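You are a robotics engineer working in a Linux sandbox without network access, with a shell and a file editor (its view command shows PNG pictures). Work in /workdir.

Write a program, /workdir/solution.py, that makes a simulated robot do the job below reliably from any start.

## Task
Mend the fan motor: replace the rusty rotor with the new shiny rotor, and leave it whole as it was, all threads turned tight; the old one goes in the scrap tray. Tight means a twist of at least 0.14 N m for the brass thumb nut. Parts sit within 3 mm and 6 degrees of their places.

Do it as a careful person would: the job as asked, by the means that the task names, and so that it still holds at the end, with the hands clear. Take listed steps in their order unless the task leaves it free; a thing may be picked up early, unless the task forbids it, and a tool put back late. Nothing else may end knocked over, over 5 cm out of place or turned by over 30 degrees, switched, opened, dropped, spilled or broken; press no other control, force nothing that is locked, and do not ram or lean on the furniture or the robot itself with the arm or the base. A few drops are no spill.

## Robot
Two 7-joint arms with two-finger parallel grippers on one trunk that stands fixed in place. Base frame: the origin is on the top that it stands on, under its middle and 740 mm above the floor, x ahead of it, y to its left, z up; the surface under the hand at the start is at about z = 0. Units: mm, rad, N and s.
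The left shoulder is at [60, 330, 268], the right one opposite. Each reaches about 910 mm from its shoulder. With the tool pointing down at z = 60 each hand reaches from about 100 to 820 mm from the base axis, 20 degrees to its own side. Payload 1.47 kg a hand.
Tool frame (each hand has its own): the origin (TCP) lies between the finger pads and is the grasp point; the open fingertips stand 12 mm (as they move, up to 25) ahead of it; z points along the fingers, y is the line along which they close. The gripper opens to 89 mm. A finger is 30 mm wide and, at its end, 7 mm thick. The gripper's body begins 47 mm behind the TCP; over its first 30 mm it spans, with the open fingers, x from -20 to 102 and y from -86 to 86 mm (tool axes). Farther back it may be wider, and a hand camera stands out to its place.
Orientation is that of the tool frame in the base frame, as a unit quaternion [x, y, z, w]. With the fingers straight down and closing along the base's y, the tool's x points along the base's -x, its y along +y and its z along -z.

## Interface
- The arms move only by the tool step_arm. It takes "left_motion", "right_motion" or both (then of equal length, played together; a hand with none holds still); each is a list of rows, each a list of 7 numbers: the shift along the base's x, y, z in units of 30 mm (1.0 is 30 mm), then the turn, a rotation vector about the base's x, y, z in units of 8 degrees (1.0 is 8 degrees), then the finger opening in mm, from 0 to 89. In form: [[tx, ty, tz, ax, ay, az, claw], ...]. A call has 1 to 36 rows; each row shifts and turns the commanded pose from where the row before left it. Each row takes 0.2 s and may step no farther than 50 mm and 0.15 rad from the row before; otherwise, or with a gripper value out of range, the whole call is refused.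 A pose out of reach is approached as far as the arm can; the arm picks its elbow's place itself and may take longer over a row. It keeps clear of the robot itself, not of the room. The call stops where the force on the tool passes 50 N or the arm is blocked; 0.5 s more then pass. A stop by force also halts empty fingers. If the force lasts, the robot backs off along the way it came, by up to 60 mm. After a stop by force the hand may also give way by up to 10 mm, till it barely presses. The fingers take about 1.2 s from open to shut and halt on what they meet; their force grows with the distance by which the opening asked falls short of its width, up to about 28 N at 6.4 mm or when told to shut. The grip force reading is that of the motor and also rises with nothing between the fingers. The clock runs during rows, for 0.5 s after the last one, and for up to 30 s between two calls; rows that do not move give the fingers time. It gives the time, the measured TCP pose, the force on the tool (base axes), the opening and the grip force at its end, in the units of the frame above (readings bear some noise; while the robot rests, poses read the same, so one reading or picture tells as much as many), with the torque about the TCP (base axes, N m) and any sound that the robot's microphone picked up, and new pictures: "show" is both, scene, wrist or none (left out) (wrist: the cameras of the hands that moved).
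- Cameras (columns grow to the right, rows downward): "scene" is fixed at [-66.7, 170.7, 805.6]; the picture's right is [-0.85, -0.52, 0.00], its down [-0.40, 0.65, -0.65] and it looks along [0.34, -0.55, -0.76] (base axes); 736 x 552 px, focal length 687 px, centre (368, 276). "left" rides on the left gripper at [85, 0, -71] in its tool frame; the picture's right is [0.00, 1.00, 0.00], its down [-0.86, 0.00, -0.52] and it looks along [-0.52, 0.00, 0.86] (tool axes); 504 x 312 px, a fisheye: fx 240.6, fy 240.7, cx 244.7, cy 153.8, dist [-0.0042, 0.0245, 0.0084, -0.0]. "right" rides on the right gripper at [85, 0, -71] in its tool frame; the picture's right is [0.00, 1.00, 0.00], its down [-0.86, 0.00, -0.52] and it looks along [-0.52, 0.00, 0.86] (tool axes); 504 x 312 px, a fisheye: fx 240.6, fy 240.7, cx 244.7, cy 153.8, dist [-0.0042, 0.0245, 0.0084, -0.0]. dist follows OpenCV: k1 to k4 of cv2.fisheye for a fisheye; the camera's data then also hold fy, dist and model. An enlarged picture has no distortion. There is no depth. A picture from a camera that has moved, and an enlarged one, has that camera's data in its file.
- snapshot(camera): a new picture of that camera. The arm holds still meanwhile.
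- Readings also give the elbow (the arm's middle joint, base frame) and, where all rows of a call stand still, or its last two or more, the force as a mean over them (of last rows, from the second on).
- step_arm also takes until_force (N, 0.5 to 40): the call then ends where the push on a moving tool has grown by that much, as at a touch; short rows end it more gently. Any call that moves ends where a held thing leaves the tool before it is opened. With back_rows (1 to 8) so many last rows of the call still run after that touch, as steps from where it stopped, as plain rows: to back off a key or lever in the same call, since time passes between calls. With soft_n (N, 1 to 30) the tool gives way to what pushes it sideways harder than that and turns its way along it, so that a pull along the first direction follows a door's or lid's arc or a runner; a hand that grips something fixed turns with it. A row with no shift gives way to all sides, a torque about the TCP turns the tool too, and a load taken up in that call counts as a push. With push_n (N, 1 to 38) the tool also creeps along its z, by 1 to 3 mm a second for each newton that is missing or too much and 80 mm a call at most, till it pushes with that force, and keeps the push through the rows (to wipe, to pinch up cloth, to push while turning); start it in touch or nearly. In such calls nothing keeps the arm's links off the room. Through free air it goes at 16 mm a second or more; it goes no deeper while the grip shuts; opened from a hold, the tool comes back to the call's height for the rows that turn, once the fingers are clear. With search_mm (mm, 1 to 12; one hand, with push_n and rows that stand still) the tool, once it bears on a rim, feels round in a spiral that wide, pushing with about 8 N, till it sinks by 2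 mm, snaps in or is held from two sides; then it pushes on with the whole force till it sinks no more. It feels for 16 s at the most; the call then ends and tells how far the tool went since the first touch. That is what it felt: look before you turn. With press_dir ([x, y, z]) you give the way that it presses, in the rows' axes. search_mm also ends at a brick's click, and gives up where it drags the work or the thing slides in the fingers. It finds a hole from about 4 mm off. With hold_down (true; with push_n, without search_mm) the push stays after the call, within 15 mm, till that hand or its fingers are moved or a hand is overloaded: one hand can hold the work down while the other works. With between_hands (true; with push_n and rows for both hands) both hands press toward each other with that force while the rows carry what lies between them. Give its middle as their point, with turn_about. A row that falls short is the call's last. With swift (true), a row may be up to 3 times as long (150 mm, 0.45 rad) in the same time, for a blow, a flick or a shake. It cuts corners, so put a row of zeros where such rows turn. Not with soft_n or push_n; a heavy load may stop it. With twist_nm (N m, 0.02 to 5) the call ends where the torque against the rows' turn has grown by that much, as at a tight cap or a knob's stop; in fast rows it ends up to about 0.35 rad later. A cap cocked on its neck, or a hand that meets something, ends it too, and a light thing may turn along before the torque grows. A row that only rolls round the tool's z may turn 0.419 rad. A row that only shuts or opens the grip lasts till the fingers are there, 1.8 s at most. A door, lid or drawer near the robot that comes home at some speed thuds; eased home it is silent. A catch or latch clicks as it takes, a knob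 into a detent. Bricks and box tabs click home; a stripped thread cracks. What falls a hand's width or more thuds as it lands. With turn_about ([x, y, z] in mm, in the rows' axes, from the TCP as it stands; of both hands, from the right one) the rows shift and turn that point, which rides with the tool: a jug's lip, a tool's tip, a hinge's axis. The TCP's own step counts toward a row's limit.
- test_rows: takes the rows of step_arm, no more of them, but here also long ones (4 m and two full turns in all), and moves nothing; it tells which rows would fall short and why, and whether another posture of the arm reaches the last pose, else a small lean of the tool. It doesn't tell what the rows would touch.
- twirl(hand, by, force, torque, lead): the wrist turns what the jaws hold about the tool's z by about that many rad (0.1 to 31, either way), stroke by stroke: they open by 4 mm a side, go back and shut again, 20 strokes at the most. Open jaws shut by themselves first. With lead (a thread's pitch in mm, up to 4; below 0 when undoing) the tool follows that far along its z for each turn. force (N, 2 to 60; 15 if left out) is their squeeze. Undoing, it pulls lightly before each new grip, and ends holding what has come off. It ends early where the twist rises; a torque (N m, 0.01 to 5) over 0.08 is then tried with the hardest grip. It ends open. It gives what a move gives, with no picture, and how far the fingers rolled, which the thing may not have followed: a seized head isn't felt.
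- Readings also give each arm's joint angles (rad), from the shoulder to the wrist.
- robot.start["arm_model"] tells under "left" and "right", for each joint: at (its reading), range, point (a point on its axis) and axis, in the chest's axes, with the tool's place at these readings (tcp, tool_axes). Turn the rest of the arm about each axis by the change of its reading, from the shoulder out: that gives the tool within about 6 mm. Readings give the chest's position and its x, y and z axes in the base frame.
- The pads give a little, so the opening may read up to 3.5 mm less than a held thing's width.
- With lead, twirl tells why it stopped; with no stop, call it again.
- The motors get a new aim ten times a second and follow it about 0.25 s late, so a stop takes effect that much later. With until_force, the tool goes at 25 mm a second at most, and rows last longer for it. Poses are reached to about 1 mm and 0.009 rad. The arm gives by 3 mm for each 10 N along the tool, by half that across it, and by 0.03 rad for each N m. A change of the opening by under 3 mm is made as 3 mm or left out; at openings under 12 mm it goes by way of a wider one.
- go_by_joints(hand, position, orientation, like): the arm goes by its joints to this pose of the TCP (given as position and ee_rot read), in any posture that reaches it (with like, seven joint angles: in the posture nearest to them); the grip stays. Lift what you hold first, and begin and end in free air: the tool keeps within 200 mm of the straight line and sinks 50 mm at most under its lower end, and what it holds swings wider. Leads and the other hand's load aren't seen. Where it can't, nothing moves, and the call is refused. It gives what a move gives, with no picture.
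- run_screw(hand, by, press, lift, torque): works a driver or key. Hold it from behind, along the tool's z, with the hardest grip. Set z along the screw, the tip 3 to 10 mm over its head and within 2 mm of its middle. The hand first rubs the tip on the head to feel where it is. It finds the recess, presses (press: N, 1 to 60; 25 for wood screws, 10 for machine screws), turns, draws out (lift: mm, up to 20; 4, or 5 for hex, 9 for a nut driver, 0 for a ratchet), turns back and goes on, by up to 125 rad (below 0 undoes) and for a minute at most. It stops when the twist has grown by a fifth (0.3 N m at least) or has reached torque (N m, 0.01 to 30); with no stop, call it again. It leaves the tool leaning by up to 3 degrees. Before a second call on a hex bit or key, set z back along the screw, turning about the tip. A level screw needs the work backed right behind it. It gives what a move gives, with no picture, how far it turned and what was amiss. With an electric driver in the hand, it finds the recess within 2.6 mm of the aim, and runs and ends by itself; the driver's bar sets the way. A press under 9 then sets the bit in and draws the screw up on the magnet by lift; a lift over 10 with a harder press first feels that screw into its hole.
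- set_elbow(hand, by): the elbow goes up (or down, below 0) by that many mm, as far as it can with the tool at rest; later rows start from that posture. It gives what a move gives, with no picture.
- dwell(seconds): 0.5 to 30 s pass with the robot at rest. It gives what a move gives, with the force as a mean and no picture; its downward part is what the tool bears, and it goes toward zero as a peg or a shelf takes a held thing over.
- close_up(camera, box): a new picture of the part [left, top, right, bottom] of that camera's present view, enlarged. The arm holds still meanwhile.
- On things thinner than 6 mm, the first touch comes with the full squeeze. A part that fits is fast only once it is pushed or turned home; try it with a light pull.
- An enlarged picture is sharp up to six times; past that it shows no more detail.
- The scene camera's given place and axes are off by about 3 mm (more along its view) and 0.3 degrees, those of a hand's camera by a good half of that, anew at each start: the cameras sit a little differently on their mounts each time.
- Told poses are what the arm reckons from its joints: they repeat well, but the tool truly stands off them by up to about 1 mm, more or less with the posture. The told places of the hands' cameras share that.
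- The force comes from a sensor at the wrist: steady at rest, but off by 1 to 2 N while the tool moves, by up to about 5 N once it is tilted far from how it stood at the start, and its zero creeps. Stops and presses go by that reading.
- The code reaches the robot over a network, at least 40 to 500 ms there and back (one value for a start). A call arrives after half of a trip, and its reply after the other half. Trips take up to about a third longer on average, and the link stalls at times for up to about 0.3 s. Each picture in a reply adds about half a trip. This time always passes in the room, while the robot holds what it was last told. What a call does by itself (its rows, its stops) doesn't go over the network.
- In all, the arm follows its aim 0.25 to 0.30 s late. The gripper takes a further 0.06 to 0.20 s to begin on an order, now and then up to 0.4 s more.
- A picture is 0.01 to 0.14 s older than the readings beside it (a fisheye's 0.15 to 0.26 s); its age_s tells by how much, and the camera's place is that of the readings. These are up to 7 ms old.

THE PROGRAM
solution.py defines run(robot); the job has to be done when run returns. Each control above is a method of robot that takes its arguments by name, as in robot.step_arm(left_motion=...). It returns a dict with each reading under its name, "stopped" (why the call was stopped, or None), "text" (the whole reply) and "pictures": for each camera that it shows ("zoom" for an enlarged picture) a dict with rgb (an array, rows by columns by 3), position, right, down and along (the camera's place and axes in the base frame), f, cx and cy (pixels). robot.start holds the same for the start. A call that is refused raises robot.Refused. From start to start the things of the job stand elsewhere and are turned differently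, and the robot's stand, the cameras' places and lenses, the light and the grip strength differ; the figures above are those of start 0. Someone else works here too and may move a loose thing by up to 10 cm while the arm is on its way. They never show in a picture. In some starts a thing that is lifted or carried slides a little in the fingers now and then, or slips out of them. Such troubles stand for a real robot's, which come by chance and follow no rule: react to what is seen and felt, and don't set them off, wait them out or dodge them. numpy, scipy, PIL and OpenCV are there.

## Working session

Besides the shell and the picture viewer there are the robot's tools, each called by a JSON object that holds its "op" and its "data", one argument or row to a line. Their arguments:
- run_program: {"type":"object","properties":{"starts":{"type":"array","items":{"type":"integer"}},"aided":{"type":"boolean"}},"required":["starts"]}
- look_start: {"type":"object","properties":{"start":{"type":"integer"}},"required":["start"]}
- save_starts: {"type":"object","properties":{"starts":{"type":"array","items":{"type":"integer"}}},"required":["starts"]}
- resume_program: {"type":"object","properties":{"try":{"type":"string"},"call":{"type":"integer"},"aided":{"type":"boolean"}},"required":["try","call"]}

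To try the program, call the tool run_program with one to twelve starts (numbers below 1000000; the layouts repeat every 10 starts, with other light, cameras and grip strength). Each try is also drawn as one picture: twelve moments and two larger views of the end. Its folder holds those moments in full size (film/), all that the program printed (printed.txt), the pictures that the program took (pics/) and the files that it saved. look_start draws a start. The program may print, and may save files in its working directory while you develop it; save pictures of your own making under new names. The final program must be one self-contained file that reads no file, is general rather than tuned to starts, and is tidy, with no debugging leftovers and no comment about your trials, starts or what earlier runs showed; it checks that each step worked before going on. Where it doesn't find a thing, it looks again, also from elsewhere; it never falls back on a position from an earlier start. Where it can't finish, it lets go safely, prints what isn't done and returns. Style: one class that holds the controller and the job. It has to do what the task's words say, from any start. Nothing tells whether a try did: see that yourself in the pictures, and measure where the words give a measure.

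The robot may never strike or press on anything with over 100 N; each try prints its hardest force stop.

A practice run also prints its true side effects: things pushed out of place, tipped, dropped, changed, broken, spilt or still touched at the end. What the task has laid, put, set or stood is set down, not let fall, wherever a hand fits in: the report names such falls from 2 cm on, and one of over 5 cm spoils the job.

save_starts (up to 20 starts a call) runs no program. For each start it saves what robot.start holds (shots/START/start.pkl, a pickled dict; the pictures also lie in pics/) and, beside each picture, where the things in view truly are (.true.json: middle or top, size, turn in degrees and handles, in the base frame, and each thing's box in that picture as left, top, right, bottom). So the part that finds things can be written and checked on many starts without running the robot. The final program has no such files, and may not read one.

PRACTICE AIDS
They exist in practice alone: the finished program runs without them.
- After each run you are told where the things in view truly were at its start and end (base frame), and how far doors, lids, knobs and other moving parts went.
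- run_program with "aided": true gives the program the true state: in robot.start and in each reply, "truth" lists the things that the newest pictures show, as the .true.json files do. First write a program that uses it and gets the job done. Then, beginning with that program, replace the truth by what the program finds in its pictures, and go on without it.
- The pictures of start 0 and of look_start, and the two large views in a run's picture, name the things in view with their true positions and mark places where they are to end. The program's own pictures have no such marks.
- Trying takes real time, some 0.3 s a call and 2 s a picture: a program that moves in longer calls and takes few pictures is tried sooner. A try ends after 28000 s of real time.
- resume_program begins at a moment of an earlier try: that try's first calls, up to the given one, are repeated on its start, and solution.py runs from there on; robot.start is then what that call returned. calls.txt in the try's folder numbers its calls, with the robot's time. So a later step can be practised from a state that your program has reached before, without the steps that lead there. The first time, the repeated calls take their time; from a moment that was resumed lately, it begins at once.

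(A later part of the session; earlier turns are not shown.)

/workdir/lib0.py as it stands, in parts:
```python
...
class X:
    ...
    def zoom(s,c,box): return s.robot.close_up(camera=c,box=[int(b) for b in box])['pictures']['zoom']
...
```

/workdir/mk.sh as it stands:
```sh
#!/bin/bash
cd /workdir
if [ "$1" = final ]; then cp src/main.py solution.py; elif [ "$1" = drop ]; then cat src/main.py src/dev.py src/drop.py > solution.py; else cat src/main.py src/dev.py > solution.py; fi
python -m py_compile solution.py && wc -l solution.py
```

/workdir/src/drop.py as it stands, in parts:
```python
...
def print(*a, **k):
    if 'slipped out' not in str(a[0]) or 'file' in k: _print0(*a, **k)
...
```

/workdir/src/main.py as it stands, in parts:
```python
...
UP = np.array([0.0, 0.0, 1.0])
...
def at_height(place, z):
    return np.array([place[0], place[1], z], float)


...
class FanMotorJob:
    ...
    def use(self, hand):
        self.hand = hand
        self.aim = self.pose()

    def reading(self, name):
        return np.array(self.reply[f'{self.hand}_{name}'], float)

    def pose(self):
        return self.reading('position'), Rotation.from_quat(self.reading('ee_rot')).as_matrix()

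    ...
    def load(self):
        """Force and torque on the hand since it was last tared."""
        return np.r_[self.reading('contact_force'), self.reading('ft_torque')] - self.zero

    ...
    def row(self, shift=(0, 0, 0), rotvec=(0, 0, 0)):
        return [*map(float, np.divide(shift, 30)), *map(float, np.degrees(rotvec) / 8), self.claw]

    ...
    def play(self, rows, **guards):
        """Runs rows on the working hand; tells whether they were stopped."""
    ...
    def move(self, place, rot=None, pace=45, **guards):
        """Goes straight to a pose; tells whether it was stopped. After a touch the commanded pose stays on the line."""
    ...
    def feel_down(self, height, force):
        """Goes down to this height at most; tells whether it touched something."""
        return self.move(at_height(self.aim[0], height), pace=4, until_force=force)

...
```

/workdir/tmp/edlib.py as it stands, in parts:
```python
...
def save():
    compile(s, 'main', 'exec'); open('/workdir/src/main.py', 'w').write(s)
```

```bash
cd /workdir; ls runs/058_start199 runs/058_start199/film; ls runs/058_start199/pics | grep -c png; ls runs/058_start199/pics | head -12; cat zp.py mont.py; head -c 600 runs/058_start199/pics/$(ls runs/058_start199/pics | grep json | tail -1)
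```

```text
runs/058_start199:
calls.txt
film
film.png
pics
printed.txt
solution.py

runs/058_start199/film:
00_0s.png
01_35s.png
02_59s.png
03_113s.png
04_167s.png
05_238s.png
06_298s.png
07_413s.png
08_568s.png
09_745s.png
10_828s.png
11_927s.png
71
000_left.json
000_left.png
000_right.json
000_right.png
000_scene.json
000_scene.png
008_left.json
008_left.png
009_right.json
009_right.png
012_left.json
012_left.png
"""zp.py run call [call..] -> paths of the pictures taken by these calls"""
import sys,re,glob
def pics(run):
    z=sorted(glob.glob(f'runs/{run}/pics/*zoom.png'),key=lambda p:int(p.split('/')[-1].split('_')[0]))
    n=[int(l.split()[0]) for l in open(f'runs/{run}/log.txt') if re.match(r'\s*\d+ close_up',l)]
    return dict(zip(n,z))
def after(run,pat):
    """calls of the close_ups that precede log lines matching pat"""
    out=[];n=None
    for l in open(f'runs/{run}/log.txt'):
        if re.match(r'\s*\d+ close_up',l): n=int(l.split()[0])
        if re.search(pat,l): out.append((n,l))
    return out
if __name__=='__main__':
    P=pics(sys.argv[1]); print(*[P[int(c)] for c in sys.argv[2:]])
import sys
from PIL import Image
out=sys.argv[1]; cols=int(sys.argv[2]); sc=float(sys.argv[3]); fs=sys.argv[4:]
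ims=[Image.open(f).convert('RGB') for f in fs]
ims=[i.resize((int(i.width*sc),int(i.height*sc)),Image.LANCZOS) if sc!=1 else i for i in ims]
w=max(i.width for i in ims);h=max(i.height for i in ims)
W=Image.new('RGB',(w*cols,h*((len(ims)+cols-1)//cols)))
for k,i in enumerate(ims): W.paste(i,(w*(k%cols),h*(k//cols)))
W.save(out)
{"position": [294.3, 20.8, 270.1], "right": [-0.795, -0.6066, 0.0031], "down": [-0.5201, 0.6843, 0.5111], "along": [-0.3121, 0.4047, -0.8596], "f": 1408.0, "cx": 244.0, "cy": 213.7, "age_s": 0.201}
```

View /workdir/runs/058_start204/film.png

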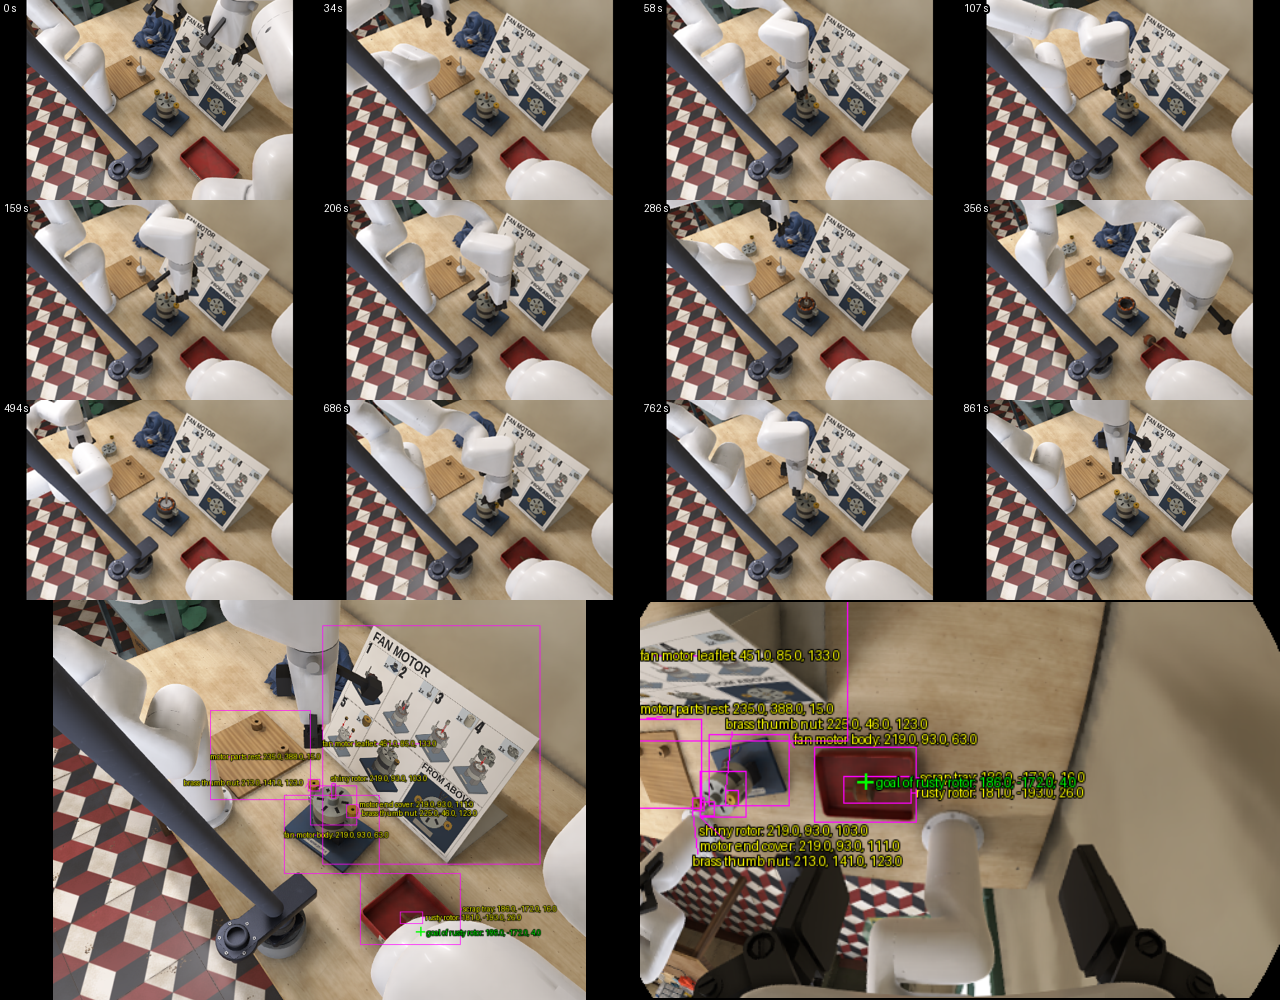

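```bash
cd /workdir && cat > tmp/spv.py <<'P'
import sys,glob,json,numpy as np
from PIL import Image, ImageDraw
M={0:(207,-288),1:(189,-61),2:(261,-281),3:(185,-146),4:(219,93),5:(210,-261),6:(252,-264),7:(205,-322),8:(231,-304),9:(226,44)}
tiles=[]
for d in sorted(glob.glob(f'runs/{sys.argv[1]}_*')):
    s=int(d.split('start')[1]); m=np.array([*M[s%10],103.])
    zs=sorted(glob.glob(d+'/pics/*zoom.json'),key=lambda p:int(p.split('/')[-1].split('_')[0]))
    c=[]
    for z in zs:
        j=json.load(open(z)); p=np.array(j['position'])
        if 335<p[2]<365 and np.linalg.norm((p-m)[:2])<100:
            l=np.array([j['right'],j['down'],j['along']])@(m-p); u=l[:2]/l[2]*j['f']+[j['cx'],j['cy']]
            im=Image.open(z[:-4]+'png').convert('RGB')
            if 0<u[0]<im.width and 0<u[1]<im.height and j['f']<1200: c.append((z,u,j['f']/l[2]*70,im))
    z,u,h,im=c[-3]
    t=im.crop([int(v) for v in (*(u-h),*(u+h))]).resize((300,300),Image.LANCZOS)
    ImageDraw.Draw(t).text((4,4),f'{s} {z.split("/")[-1][:3]}',fill=(255,255,0)); tiles.append(t)
W=Image.new('RGB',(1200,900))
for k,t in enumerate(tiles): W.paste(t,(300*(k%4),300*(k//4)))
W.save('tmp/spacer_check.png')
P
python tmp/spv.py 058
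```

```text
(no output)
```

View /workdir/tmp/spacer_check.png

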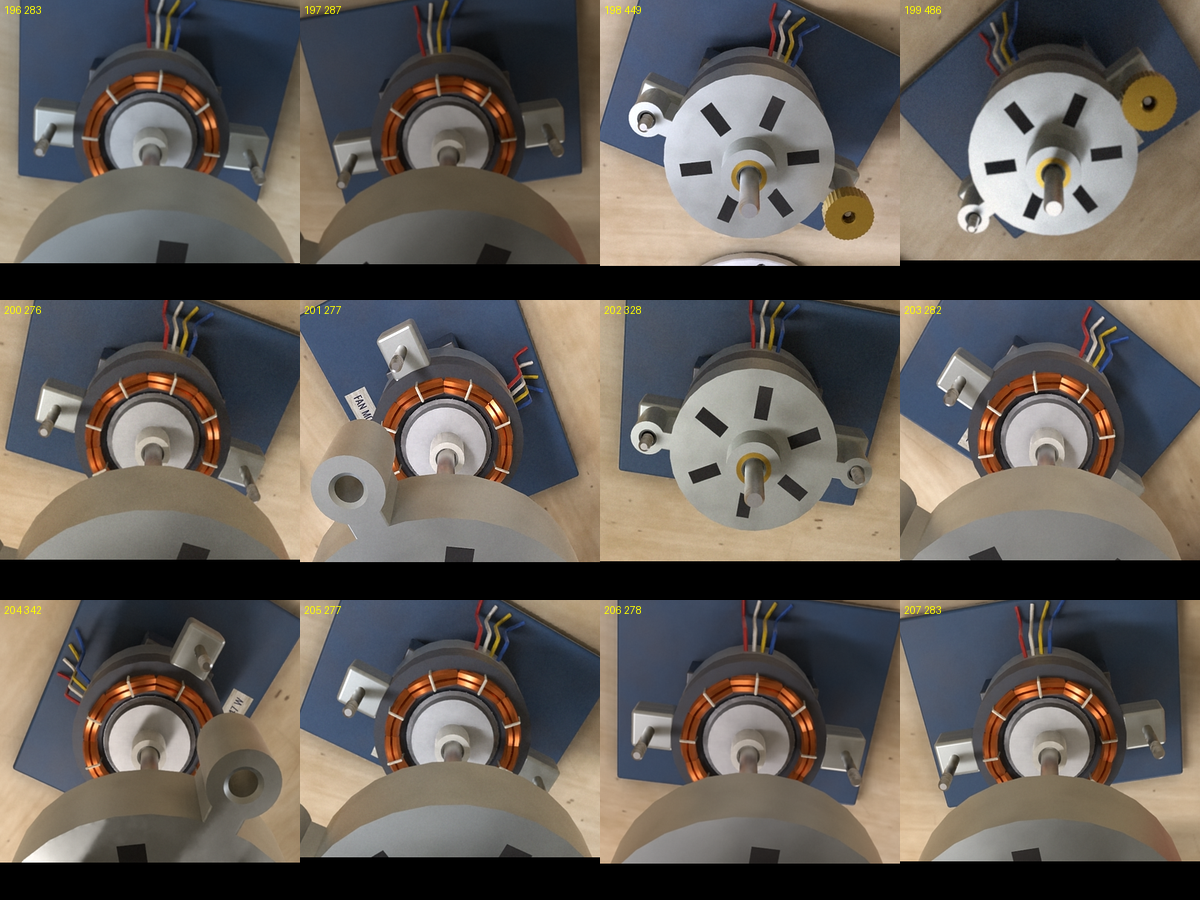

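```bash
cd /workdir && cat > tmp/seq.py <<'P'
import sys,glob
from PIL import Image, ImageDraw
d,lo=sys.argv[1],int(sys.argv[2])
zs=sorted(glob.glob(f'runs/{d}/pics/*zoom.png'),key=lambda p:int(p.split('/')[-1].split('_')[0]))
zs=[z for z in zs if int(z.split('/')[-1].split('_')[0])>=lo]
n=8;S=170
W=Image.new('RGB',(n*S,S*((len(zs)+n-1)//n)))
for k,z in enumerate(zs):
    t=Image.open(z).convert('RGB').resize((S,S),Image.LANCZOS); ImageDraw.Draw(t).text((3,3),z.split('/')[-1][:3],fill=(255,0,255)); W.paste(t,(S*(k%n),S*(k//n)))
W.save(sys.argv[3])
P
python tmp/seq.py 058_start198 250 tmp/seq198.png; python tmp/seq.py 058_start199 280 tmp/seq199.png; python tmp/seq.py 058_start202 250 tmp/seq202.png
```

```text
(no output)
```

View /workdir/tmp/seq198.png

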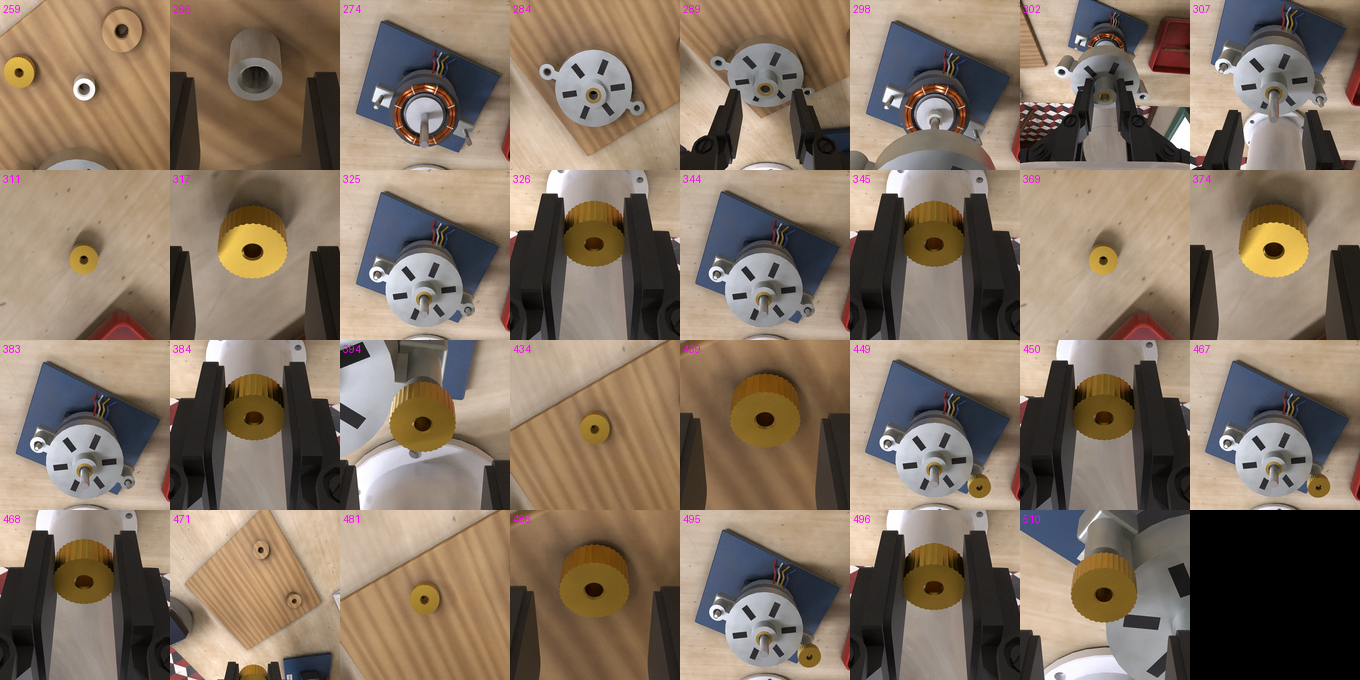

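View /workdir/tmp/seq199.png

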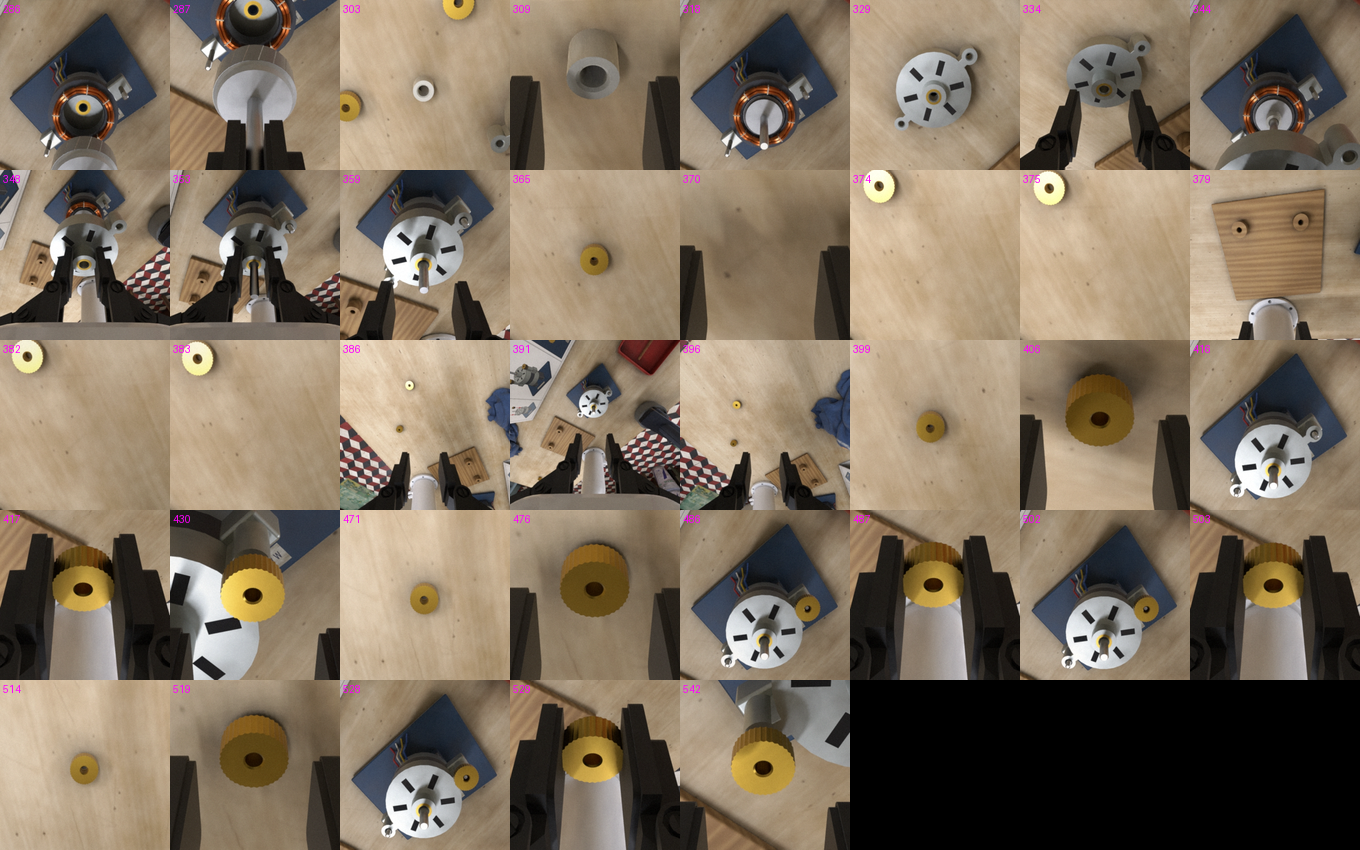

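View /workdir/tmp/seq202.png

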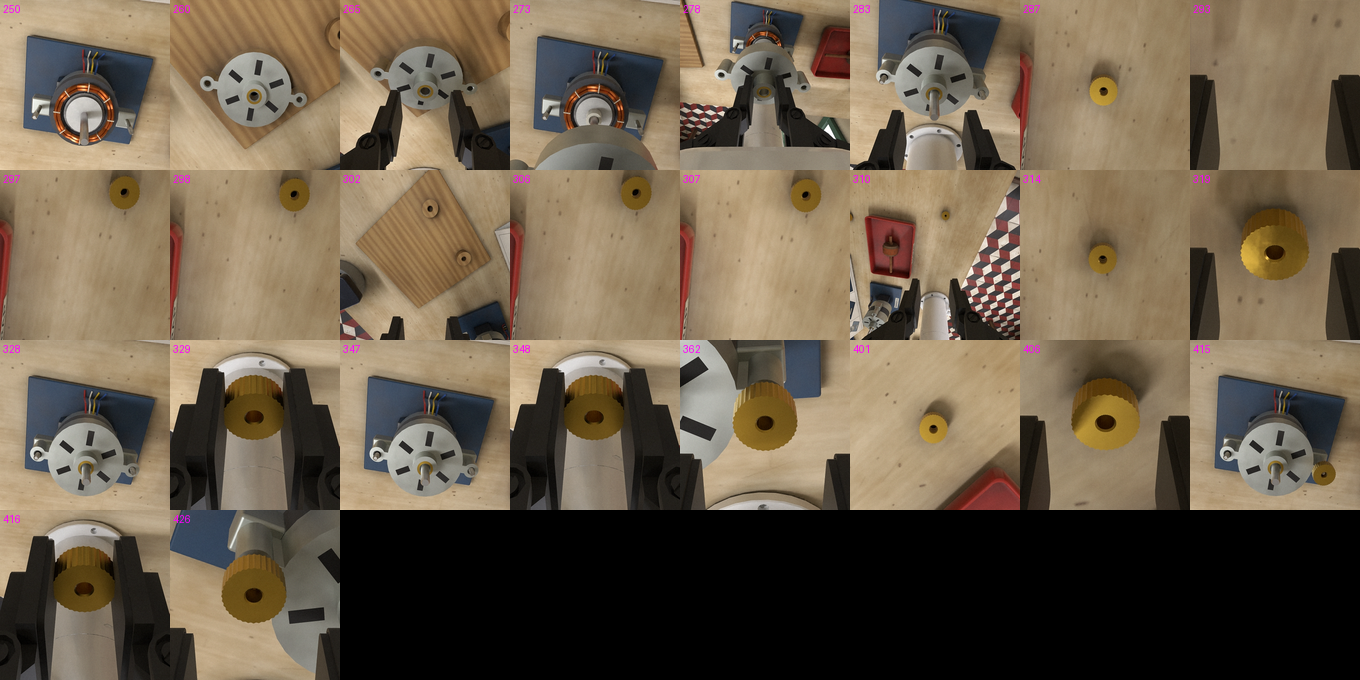

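```bash
cd /workdir && ./mk.sh dev; for r in 036 037 038 044 051 056; do echo $r $(for d in runs/${r}_*; do grep -A0 -E '== insert|-> insert' $d/log.txt | paste - - | grep nut | grep -c False; done); done
```

```text
1496 solution.py
036 0 0 0 0 0 0 0 0 0 0 0 0
037 0 0 0 0 0 0 0 0 0 0 0 0
038 0 0 0 0 0 0 0 0 0 0 0 0
044 0 0 0 0 0 0 0 0 0 0 0 0
051 0 0 0 0 0 0 0 0 0 0 0 0
056 0 0 0 0 0 0 0 0 0 0 0 0
```

{"op": "run_program", "data": {
  "starts": [198,199,202],
  "aided": true
}}

```text
start 198: the program ran to its end; ended at 678 s after 377 calls; force stops 0; side effects: none; picture: runs/059_start198/film.png
truly, at the start (base frame, mm): fan motor body middle [232.0, -304.0, 63.0], turned -104.0 degrees; shiny rotor middle [263.0, -70.0, 75.0], turned -77.0 degrees; motor end cover middle [232.0, -304.0, 111.0], turned -104.0 degrees; brass thumb nut middle [243.0, -257.0, 122.0], turned -104.0 degrees; brass thumb nut middle [220.0, -350.0, 122.0], turned -104.0 degrees; rusty rotor middle [232.0, -304.0, 103.0], turned -104.0 degrees; scrap tray top [231.0, -517.0, 4.0], turned -87.0 degrees; blue work t-shirt middle [458.0, 139.0, 43.0], its own corners (two of the hem, then the upper outer ends) [[583.0, 84.0, 2.0], [464.0, 141.0, 1.0], [475.0, 272.0, 1.0], [480.0, 29.0, 1.0]], the middle of its top edge [338.0, 158.0, 4.0], 14% lying open; fan motor leaflet middle [470.0, -291.0, 133.0], turned -81.0 degrees; scrap tray middle [231.0, -517.0, 16.0], turned -87.0 degrees; motor parts rest middle [197.0, -28.0, 15.0], turned -77.0 degrees
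truly, at the end (base frame, mm): fan motor body middle [231.0, -304.0, 63.0], turned -104.0 degrees; shiny rotor middle [231.0, -304.0, 103.0], turned -120.0 degrees; motor end cover middle [231.0, -303.0, 111.0], turned -104.0 degrees; brass thumb nut middle [243.0, -257.0, 123.0], turned -131.0 degrees; brass thumb nut middle [220.0, -350.0, 123.0], turned 177.0 degrees; rusty rotor middle [231.0, -503.0, 26.0], turned -177.0 degrees; scrap tray top [231.0, -517.0, 4.0], turned -87.0 degrees; fan motor leaflet middle [470.0, -291.0, 133.0], turned -81.0 degrees; motor parts rest middle [197.0, -28.0, 15.0], turned -77.0 degrees; scrap tray middle [231.0, -517.0, 16.0], turned -87.0 degrees; blue work t-shirt middle [458.0, 139.0, 43.0], its own corners (two of the hem, then the upper outer ends) [[583.0, 84.0, 2.0], [464.0, 141.0, 1.0], [475.0, 272.0, 1.0], [480.0, 29.0, 1.0]], the middle of its top edge [338.0, 158.0, 4.0], 14% lying open
calls 377 t 677.7 real 1760

start 199: the program ran to its end; ended at 799 s after 440 calls; force stops 0; side effects: none; picture: runs/059_start199/film.png
truly, at the start (base frame, mm): fan motor body middle [226.0, 43.0, 63.0], turned -112.0 degrees; shiny rotor middle [277.0, 247.0, 75.0], turned -92.0 degrees; motor end cover middle [226.0, 43.0, 111.0], turned -112.0 degrees; brass thumb nut middle [245.0, 88.0, 122.0], turned -112.0 degrees; brass thumb nut middle [208.0, -1.0, 122.0], turned -112.0 degrees; rusty rotor middle [226.0, 43.0, 103.0], turned -112.0 degrees; scrap tray top [169.0, -186.0, 4.0], turned -90.0 degrees; fan motor leaflet middle [459.0, 43.0, 133.0], turned -99.0 degrees; blue work t-shirt middle [516.0, 434.0, 43.0], its own corners (two of the hem, then the upper outer ends) [[626.0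, 354.0, 2.0], [522.0, 435.0, 1.0], [560.0, 561.0, 1.0], [513.0, 322.0, 1.0]], the middle of its top edge [403.0, 479.0, 4.0], 14% lying open; motor parts rest middle [224.0, 305.0, 15.0], turned -92.0 degrees
truly, at the end (base frame, mm): fan motor body middle [226.0, 43.0, 63.0], turned -112.0 degrees; shiny rotor middle [226.0, 43.0, 103.0], turned -132.0 degrees; motor end cover middle [226.0, 43.0, 111.0], turned -112.0 degrees; brass thumb nut middle [244.0, 88.0, 123.0], turned 168.0 degrees; brass thumb nut middle [208.0, -1.0, 123.0], turned 175.0 degrees; rusty rotor middle [168.0, -174.0, 26.0], turned 179.0 degrees; scrap tray top [169.0, -186.0, 4.0], turned -90.0 degrees; fan motor leaflet middle [459.0, 43.0, 133.0], turned -99.0 degrees; motor parts rest middle [224.0, 305.0, 15.0], turned -92.0 degrees; scrap tray middle [169.0, -186.0, 16.0], turned -90.0 degrees
the cover slipped out of the fingers
calls 434 t 799.0 real 2162

start 202: the program ran to its end; ended at 710 s after 362 calls; force stops 0; side effects: none; picture: runs/059_start202/film.png
truly, at the start (base frame, mm): fan motor body middle [261.0, -281.0, 63.0], turned -86.0 degrees; shiny rotor middle [268.0, -54.0, 75.0], turned -76.0 degrees; motor end cover middle [261.0, -281.0, 111.0], turned -86.0 degrees; brass thumb nut middle [258.0, -234.0, 122.0], turned -86.0 degrees; brass thumb nut middle [265.0, -329.0, 122.0], turned -86.0 degrees; rusty rotor middle [261.0, -281.0, 103.0], turned -86.0 degrees; scrap tray top [269.0, -518.0, 4.0], turned -81.0 degrees; scrap tray middle [269.0, -518.0, 16.0], turned -81.0 degrees; fan motor leaflet middle [465.0, -229.0, 133.0], turned -82.0 degrees; motor parts rest middle [201.0, -15.0, 15.0], turned -76.0 degrees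; blue work t-shirt middle [457.0, 137.0, 43.0], its own corners (two of the hem, then the upper outer ends) [[582.0, 83.0, 2.0], [463.0, 140.0, 1.0], [474.0, 271.0, 1.0], [478.0, 27.0, 1.0]], the middle of its top edge [338.0, 157.0, 4.0], 14% lying open
truly, at the end (base frame, mm): fan motor body middle [261.0, -281.0, 63.0], turned -86.0 degrees; shiny rotor middle [261.0, -281.0, 103.0], turned -115.0 degrees; motor end cover middle [262.0, -281.0, 111.0], turned -86.0 degrees; brass thumb nut middle [257.0, -234.0, 123.0], turned -159.0 degrees; brass thumb nut middle [265.0, -329.0, 123.0], turned -179.0 degrees; rusty rotor middle [266.0, -505.0, 26.0], turned -171.0 degrees; scrap tray top [269.0, -518.0, 4.0], turned -81.0 degrees; fan motor leaflet middle [465.0, -229.0, 133.0], turned -82.0 degrees; motor parts rest middle [201.0, -15.0, 15.0], turned -76.0 degrees; scrap tray middle [269.0, -518.0, 16.0], turned -81.0 degrees; blue work t-shirt middle [457.0, 137.0, 43.0], its own corners (two of the hem, then the upper outer ends) [[582.0, 83.0, 2.0], [463.0, 140.0, 1.0], [474.0, 271.0, 1.0], [478.0, 27.0, 1.0]], the middle of its top edge [338.0, 157.0, 4.0], 14% lying open
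calls 362 t 709.5 real 1823
```

```bash
cd /workdir && for d in runs/059_*; do ./ev.sh $(basename $d) | cut -c1-500; done; python - <<'P'
import glob
for run,pic in (('058_start198',326),('058_start199',487),('058_start202',329)):
    zs=sorted(int(p.split('/')[-1].split('_')[0]) for p in glob.glob(f'runs/{run}/pics/*zoom.png'))
    L=[l.split() for l in open(f'runs/{run}/calls.txt')]
    cu=[i for i,l in enumerate(L) if l[-1]=='close_up']
    print(run,len(zs),len(cu))
    i=cu[zs.index(pic)]
    print(' | '.join(f'{l[0]} {l[1]} {l[-1][:5]}' for l in L[i-10:i+42]))
P
grep -n "== insert second nut" -A22 runs/059_start198/log.txt | cut -c1-260
```

```text
059_start198 274:spiral
059_start199 1:short | 3:short | 11:REFUSED | 25:REFUSED | 26:REFUSED | 30:REFUSED | 167:REFUSED | 179:REFUSED | 250:SLIP  | 250:HOLD cover [1.5, -2.2, 24.6] t0 | 276:spiral | 295:sight-(second nut 5) | 299:sight-(second nut 12) | 300:sight_stray-() | 306:sight-(second nut 12) | 307:sight_stray-() | 332:spiral | 395:spiral
059_start202 
058_start198 59 59
275 471.0 dwell | 276 471.1 close | 277 472.0 step_ | 278 473.7 step_ | 279 475.1 step_ | 280 476.8 step_ | 281 478.8 step_ | 282 480.6 go_by | 283 481.7 dwell | 284 481.8 close | 285 481.9 close | 286 482.8 step_ | 287 483.9 step_ | 288 485.1 step_ | 289 487.2 step_ | 290 491.6 step_ | 291 492.5 step_ | 292 493.6 step_ | 293 494.4 step_ | 294 495.2 step_ | 295 500.1 step_ | 296 501.0 step_ | 297 502.1 step_ | 298 503.4 step_ | 299 504.9 step_ | 300 506.0 go_by | 301 507.1 dwell | 302 507.2 close | 303 507.4 close | 304 508.3 step_ | 305 509.3 step_ | 306 510.7 step_ | 307 512.7 step_ | 308 516.4 step_ | 309 517.3 step_ | 310 518.3 step_ | 311 519.2 step_ | 312 520.0 step_ | 313 524.9 step_ | 314 525.8 step_ | 315 526.9 step_ | 316 528.2 step_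 | 317 528.4 test_ | 318 529.8 step_ | 319 531.7 go_by | 320 533.5 step_ | 321 536.8 step_ | 322 538.3 step_ | 323 540.5 step_ | 324 541.4 go_by | 325 542.5 dwell | 326 542.6 close
058_start199 64 64
422 736.4 close | 423 737.3 step_ | 424 739.0 step_ | 425 740.7 step_ | 426 742.3 step_ | 427 745.2 step_ | 428 748.0 go_by | 429 750.2 go_by | 430 751.3 dwell | 431 751.4 close | 432 751.6 close | 433 752.7 step_ | 434 754.8 step_ | 435 756.6 step_ | 436 760.5 step_ | 437 761.4 step_ | 438 762.4 step_ | 439 767.8 step_ | 440 768.7 step_ | 441 769.8 step_ | 442 770.9 step_ | 443 772.2 step_ | 444 773.7 step_ | 445 774.9 go_by | 446 776.0 dwell | 447 776.1 close | 448 776.3 close | 449 776.6 test_ | 450 778.5 go_by | 451 780.6 go_by | 452 783.2 step_ | 453 786.4 step_ | 454 787.6 step_ | 455 790.7 step_ | 456 791.6 go_by | 457 792.8 dwell | 458 792.9 close | 459 793.1 test_ | 460 794.2 step_ | 461 800.5 step_ | 462 801.6 dwell | 463 801.7 close | 464 802.6 step_ | 465 804.3 step_ | 466 806.0 step_ | 467 807.6 step_ | 468 809.7 step_ | 469 811.6 go_by | 470 814.6 go_by | 471 815.7 dwell | 472 815.8 close | 473 816.0 close
058_start202 52 52
277 497.4 close | 278 498.5 step_ | 279 500.3 step_ | 280 502.1 step_ | 281 503.9 step_ | 282 506.0 step_ | 283 507.6 go_by | 284 509.7 go_by | 285 510.9 dwell | 286 511.1 close | 287 511.4 close | 288 512.5 step_ | 289 513.7 step_ | 290 515.1 step_ | 291 517.3 step_ | 292 520.9 step_ | 293 521.8 step_ | 294 523.0 step_ | 295 524.0 step_ | 296 525.0 step_ | 297 530.1 step_ | 298 531.1 step_ | 299 532.3 step_ | 300 533.8 step_ | 301 535.4 step_ | 302 536.5 go_by | 303 537.7 dwell | 304 538.0 close | 305 538.3 close | 306 539.4 step_ | 307 540.5 step_ | 308 541.9 step_ | 309 544.0 step_ | 310 547.9 step_ | 311 548.9 step_ | 312 550.1 step_ |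 313 551.5 step_ | 314 552.8 step_ | 315 554.0 step_ | 316 554.2 test_ | 317 555.4 dwell | 318 555.6 close | 319 557.7 step_ | 320 558.7 step_ | 321 561.4 step_ | 322 563.0 step_ | 323 567.1 step_ | 324 571.1 step_ | 325 576.0 step_ | 326 580.4 step_ | 327 585.6 step_ | 328 590.2 step_
596:== insert second nut [ 220.9  -350.52  115.  ] (2.50 6.20)
597-== sight_in_hand
598-== sight second nut 6
599-   269 close_up [190, 166, 298, 274]
600-      -> search arr42 [ 230.74 -303.33  252.3 ] 6 => ([ 230.74 -303.33  252.3 ] yaw156.2/tilt0.0 0.97)
601-      -> fit arr42 [ 230.74 -303.33  252.3 ] yaw156.2/tilt0.0 => ([ 230.69 -303.28  252.3 ] yaw156.2/tilt0.0 [ 1.35 -1.5   2.14  0.   -0.   -0.  ] 0.71)
602-      -> sight => True
603-      -> sight_in_hand => 0.08
604-   270 step1 t451.9 r1061 [ 230.8 -303.2  280.1] yaw-7.3/tilt0.3 F [-0.4 -0.5 -0.1] T [ 0.06 -0.07 -0.01] op 21.6 28.3 q3 0.06  head pan, tilt: [-0.634, 1.031]
605-        T brass thumb nut (161,30,18,-66,0) (230,-303,260,-164,0)
606-   271 step2 t453.0 r1064 [ 221.8 -350.8  275. ] yaw-7.3/tilt0.3 F [-0.3  0.2 -0.1] T [-0.03 -0.04  0.  ] op 21.6 27.4 q3 -0.07  head pan, tilt: [-0.634, 1.031]
607-        T brass thumb nut (161,30,18,-66,0) (221,-351,255,-164,1)
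608-   272 step3 t454.2 r1067 [ 222.1 -350.7  168. ] yaw-7.2/tilt0.3 F [0.  0.4 0.1] T [-0.06  0.02 -0.01] op 21.6 27.7 q3 -0.10  head pan, tilt: [-0.634, 1.031]
609-        T brass thumb nut (161,30,18,-66,0) (221,-350,148,-164,1)
610-   273 step7 t456.2 r1075 [ 221.3 -351.   151. ] yaw-7.3/tilt0.3 F [-0.4  0.2  0.4] T [ 0.01 -0.01  0.01] op 21.6 27.6 q3 -0.11 {'until_force': 4} head pan, tilt: [-0.634, 1.031] | stopped in row 7 (right hand): the force on the tool changed by as much as 
611-        T brass thumb nut (161,30,18,-66,0) (221,-351,131,-164,0)
612-   274 step2 t461.9 r1119 [ 220.3 -350.5  146.7] yaw-6.7/tilt0.5 F [ 0.5 -0.4  0.3] T [ 0.01 -0.04  0.  ] op 21.6 27.9 q3 -0.10 {'push_n': 4, 'search_mm': 3} the right tool went since the first touch: [-1.2, 0.5, -4.2] | head pan, tilt: [-0.634, 1.031] | s
613-        T fan motor body (231,-304,63,-104,0)
614-        T shiny rotor (231,-304,103,-120,0)
615-        T motor end cover (231,-304,111,-104,0)
616-        T brass thumb nut (161,30,18,-66,0) (220,-350,127,-164,0)
617-   275 step1 t462.8 r1122 [ 220.3 -350.5  146.7] yaw-6.7/tilt0.4 F [ 1.3 -0.3 -2.1] T [-0.01 -0.01 -0.01] op 21.6 28.3 q3 -0.10  head pan, tilt: [-0.634, 1.031]
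618-   276 step2 t463.9 r1126 [ 220.3 -350.5  146.7] yaw-6.7/tilt0.5 F [ 0.  -0.2  0.1] T [0.04 0.04 0.  ] op 21.6 28.1 q3 -0.10 {'until_force': 4} head pan, tilt: [-0.634, 1.031] | stopped in row 2 (right hand): the force on the tool changed by as much as was
```

```bash
cd /workdir && cat > tmp/x9.py <<'P'


np.set_printoptions(precision=2, suppress=True, linewidth=250)
def run(robot):
    job = FanMotorJob(robot); job.use('left' if robot.start['left_opening'] < 40 else 'right'); job.claw = 0
    def show(tag):
        r = job.reply; p, R = job.pose()
        T = [(t['name'][:9], [round(v, 1) for v in t['centre']], t.get('yaw'), t.get('tilt')) for t in r.get('truth') or [] if t['name'][:5] in ('brass', 'motor', 'fan m') and 'centre' in t and t['centre'][2] > 50 and 'leaf' not in t['name']]
        txt = [l for l in r['text'].split('\n') if not l.startswith(('left_', 'right_', 'chest', 't:', 'stops so far', 'truth', 'head')) and l.strip()]
        print(tag, p, 'z', R[:2, 2], 'F', job.reading('contact_force'), 'op', job.reading('opening'), ' | '.join(txt)[:260], T if tag in ('start', 'end') else T[-1:])
    show('start'); tcp, facing = job.aim; short = np.inf
    for width in (3, 3, 0):
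        job.feel_down(142.5, 4); show('feel')
        short, before = job.pose()[0][2] - 143, short
        if short < 6.2 or not width: break
        if short > before - 1:
            job.move(job.aim[0] + 2 * UP, until_force=9); job.move(at_height(tcp, job.aim[0][2]), facing, until_force=6)
        job.play([job.row()] * 2, push_n=4, search_mm=width); show('spiral')
        job.move(job.aim[0] + 0.5 * UP)
    show('end')
P
cat src/main.py tmp/x9.py > solution.py
```

```text
(no output)
```

{"op": "resume_program", "data": {
  "try": "058_start198",
  "call": 288,
  "aided": true
}}

```text
start 198: the program ran to its end; ended at 514 s after 9 calls; force stops 0; side effects: fm nut is still touched; picture: runs/060_start198/film.png
truly, at the start (base frame, mm): fan motor body middle [232.0, -304.0, 63.0], turned -104.0 degrees; shiny rotor middle [263.0, -70.0, 75.0], turned -77.0 degrees; motor end cover middle [232.0, -304.0, 111.0], turned -104.0 degrees; brass thumb nut middle [243.0, -257.0, 122.0], turned -104.0 degrees; brass thumb nut middle [220.0, -350.0, 122.0], turned -104.0 degrees; rusty rotor middle [232.0, -304.0, 103.0], turned -104.0 degrees; scrap tray top [231.0, -517.0, 4.0], turned -87.0 degrees; blue work t-shirt middle [458.0, 139.0, 43.0], its own corners (two of the hem, then the upper outer ends) [[583.0, 84.0, 2.0], [464.0, 141.0, 1.0], [475.0, 272.0, 1.0], [480.0, 29.0, 1.0]], the middle of its top edge [338.0, 158.0, 4.0], 14% lying open; fan motor leaflet middle [470.0, -291.0, 133.0], turned -81.0 degrees; scrap tray middle [231.0, -517.0, 16.0], turned -87.0 degrees; motor parts rest middle [197.0, -28.0, 15.0], turned -77.0 degrees
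truly, at the end (base frame, mm): fan motor body middle [231.0, -304.0, 63.0], turned -104.0 degrees; shiny rotor middle [231.0, -304.0, 103.0], turned -118.0 degrees; motor end cover middle [231.0, -304.0, 111.0], turned -104.0 degrees; brass thumb nut middle [161.0, 39.0, 18.0], turned -125.0 degrees; brass thumb nut middle [220.0, -351.0, 128.0], turned -171.0 degrees; rusty rotor middle [230.0, -505.0, 26.0], turned -177.0 degrees; scrap tray top [231.0, -517.0, 4.0], turned -87.0 degrees; scrap tray middle [231.0, -517.0, 16.0], turned -87.0 degrees; fan motor leaflet middle [470.0, -291.0, 133.0], turned -81.0 degrees; motor parts rest middle [197.0, -28.0, 15.0], turned -77.0 degrees; blue work t-shirt middle [458.0, 139.0, 43.0], its own corners (two of the hem, then the upper outer ends) [[583.0, 84.0, 2.0], [464.0, 141.0, 1.0], [475.0, 272.0, 1.0], [480.0, 29.0, 1.0]], the middle of its top edge [338.0, 158.0, 4.0], 14% lying open
start [ 221.1 -351.7  169.5] z [ 0. -0.] F [-0.2  0.   0. ] op 21.1 right joints allow a turn about the tool's z of: [2.618, -2.618] [('fan motor', [232.0, -304.0, 63.0], -104.0, 0), ('motor end', [232.0, -303.0, 111.0], -104.0, 0), ('brass thu', [220.0, -351.0, 146.0], -171.0, 1)]
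feel [ 220.9 -350.7  150.9] z [-0. -0.] F [-0.1  0.4  0.4] op 21.1 right joints allow a turn about the tool's z of: [2.793, -2.618] | stopped in row 7 (right hand): the force on the tool changed by as much as was asked; the commanded pose now lies on the row's line, as far along as the tool got [('brass thu', [220.0, -350.0, 127.0], -171.0, 0)]
spiral [ 220.8 -350.7  150.9] z [ 0. -0.] F [ 0.2 -0.1  0.8] op 21.1 right joints allow a turn about the tool's z of: [2.793, -2.618] | the right tool went since the first touch: [-0.1, 0.1, 0.0] | stopped in row 2 (right hand): it sank and bears again, or is held from two sides; the commanded pose is now the measured one [('brass thu', [220.0, -350.0, 127.0], -171.0, 0)]
feel [ 220.8 -350.7  150.9] z [ 0. -0.] F [-0.1 -0.1  0.3] op 21.1 right joints allow a turn about the tool's z of: [2.793, -2.618] | stopped in row 2 (right hand): the force on the tool changed by as much as was asked; the commanded pose now lies on the row's line, as far along as the tool got [('brass thu', [220.0, -350.0, 127.0], -171.0, 0)]
spiral [ 219.5 -350.   152.8] z [ 0.01 -0.04] F [ 2.8 -0.6 -0.9] op 21.1 right joints allow a turn about the tool's z of: [2.793, -2.618] | the right tool went since the first touch: [-1.6, 1.0, 2.0] [('brass thu', [219.0, -351.0, 129.0], -171.0, 2)]
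feel [ 220.  -349.8  150.9] z [ 0.   -0.04] F [0.  0.1 0.9] op 21.1 right joints allow a turn about the tool's z of: [2.793, -2.618] | stopped in row 3 (right hand): the force on the tool changed by as much as was asked; the commanded pose now lies on the row's line, as far along as the tool got [('brass thu', [220.0, -351.0, 128.0], -171.0, 3)]
end [ 220.  -349.8  150.9] z [ 0.   -0.04] F [0.  0.1 0.9] op 21.1 right joints allow a turn about the tool's z of: [2.793, -2.618] | stopped in row 3 (right hand): the force on the tool changed by as much as was asked; the commanded pose now lies on the row's line, as far along as the tool got [('fan motor', [231.0, -304.0, 63.0], -104.0, 0), ('motor end', [231.0, -304.0, 111.0], -104.0, 0), ('brass thu', [220.0, -351.0, 128.0], -171.0, 3)]
```

```bash
cd /workdir && ./mk.sh final && md5sum solution.py runs/058_start196/solution.py
```

```text
1392 solution.py
c98db4d335b697118b2c5aad5d3277e7  solution.py
c98db4d335b697118b2c5aad5d3277e7  runs/058_start196/solution.py
```

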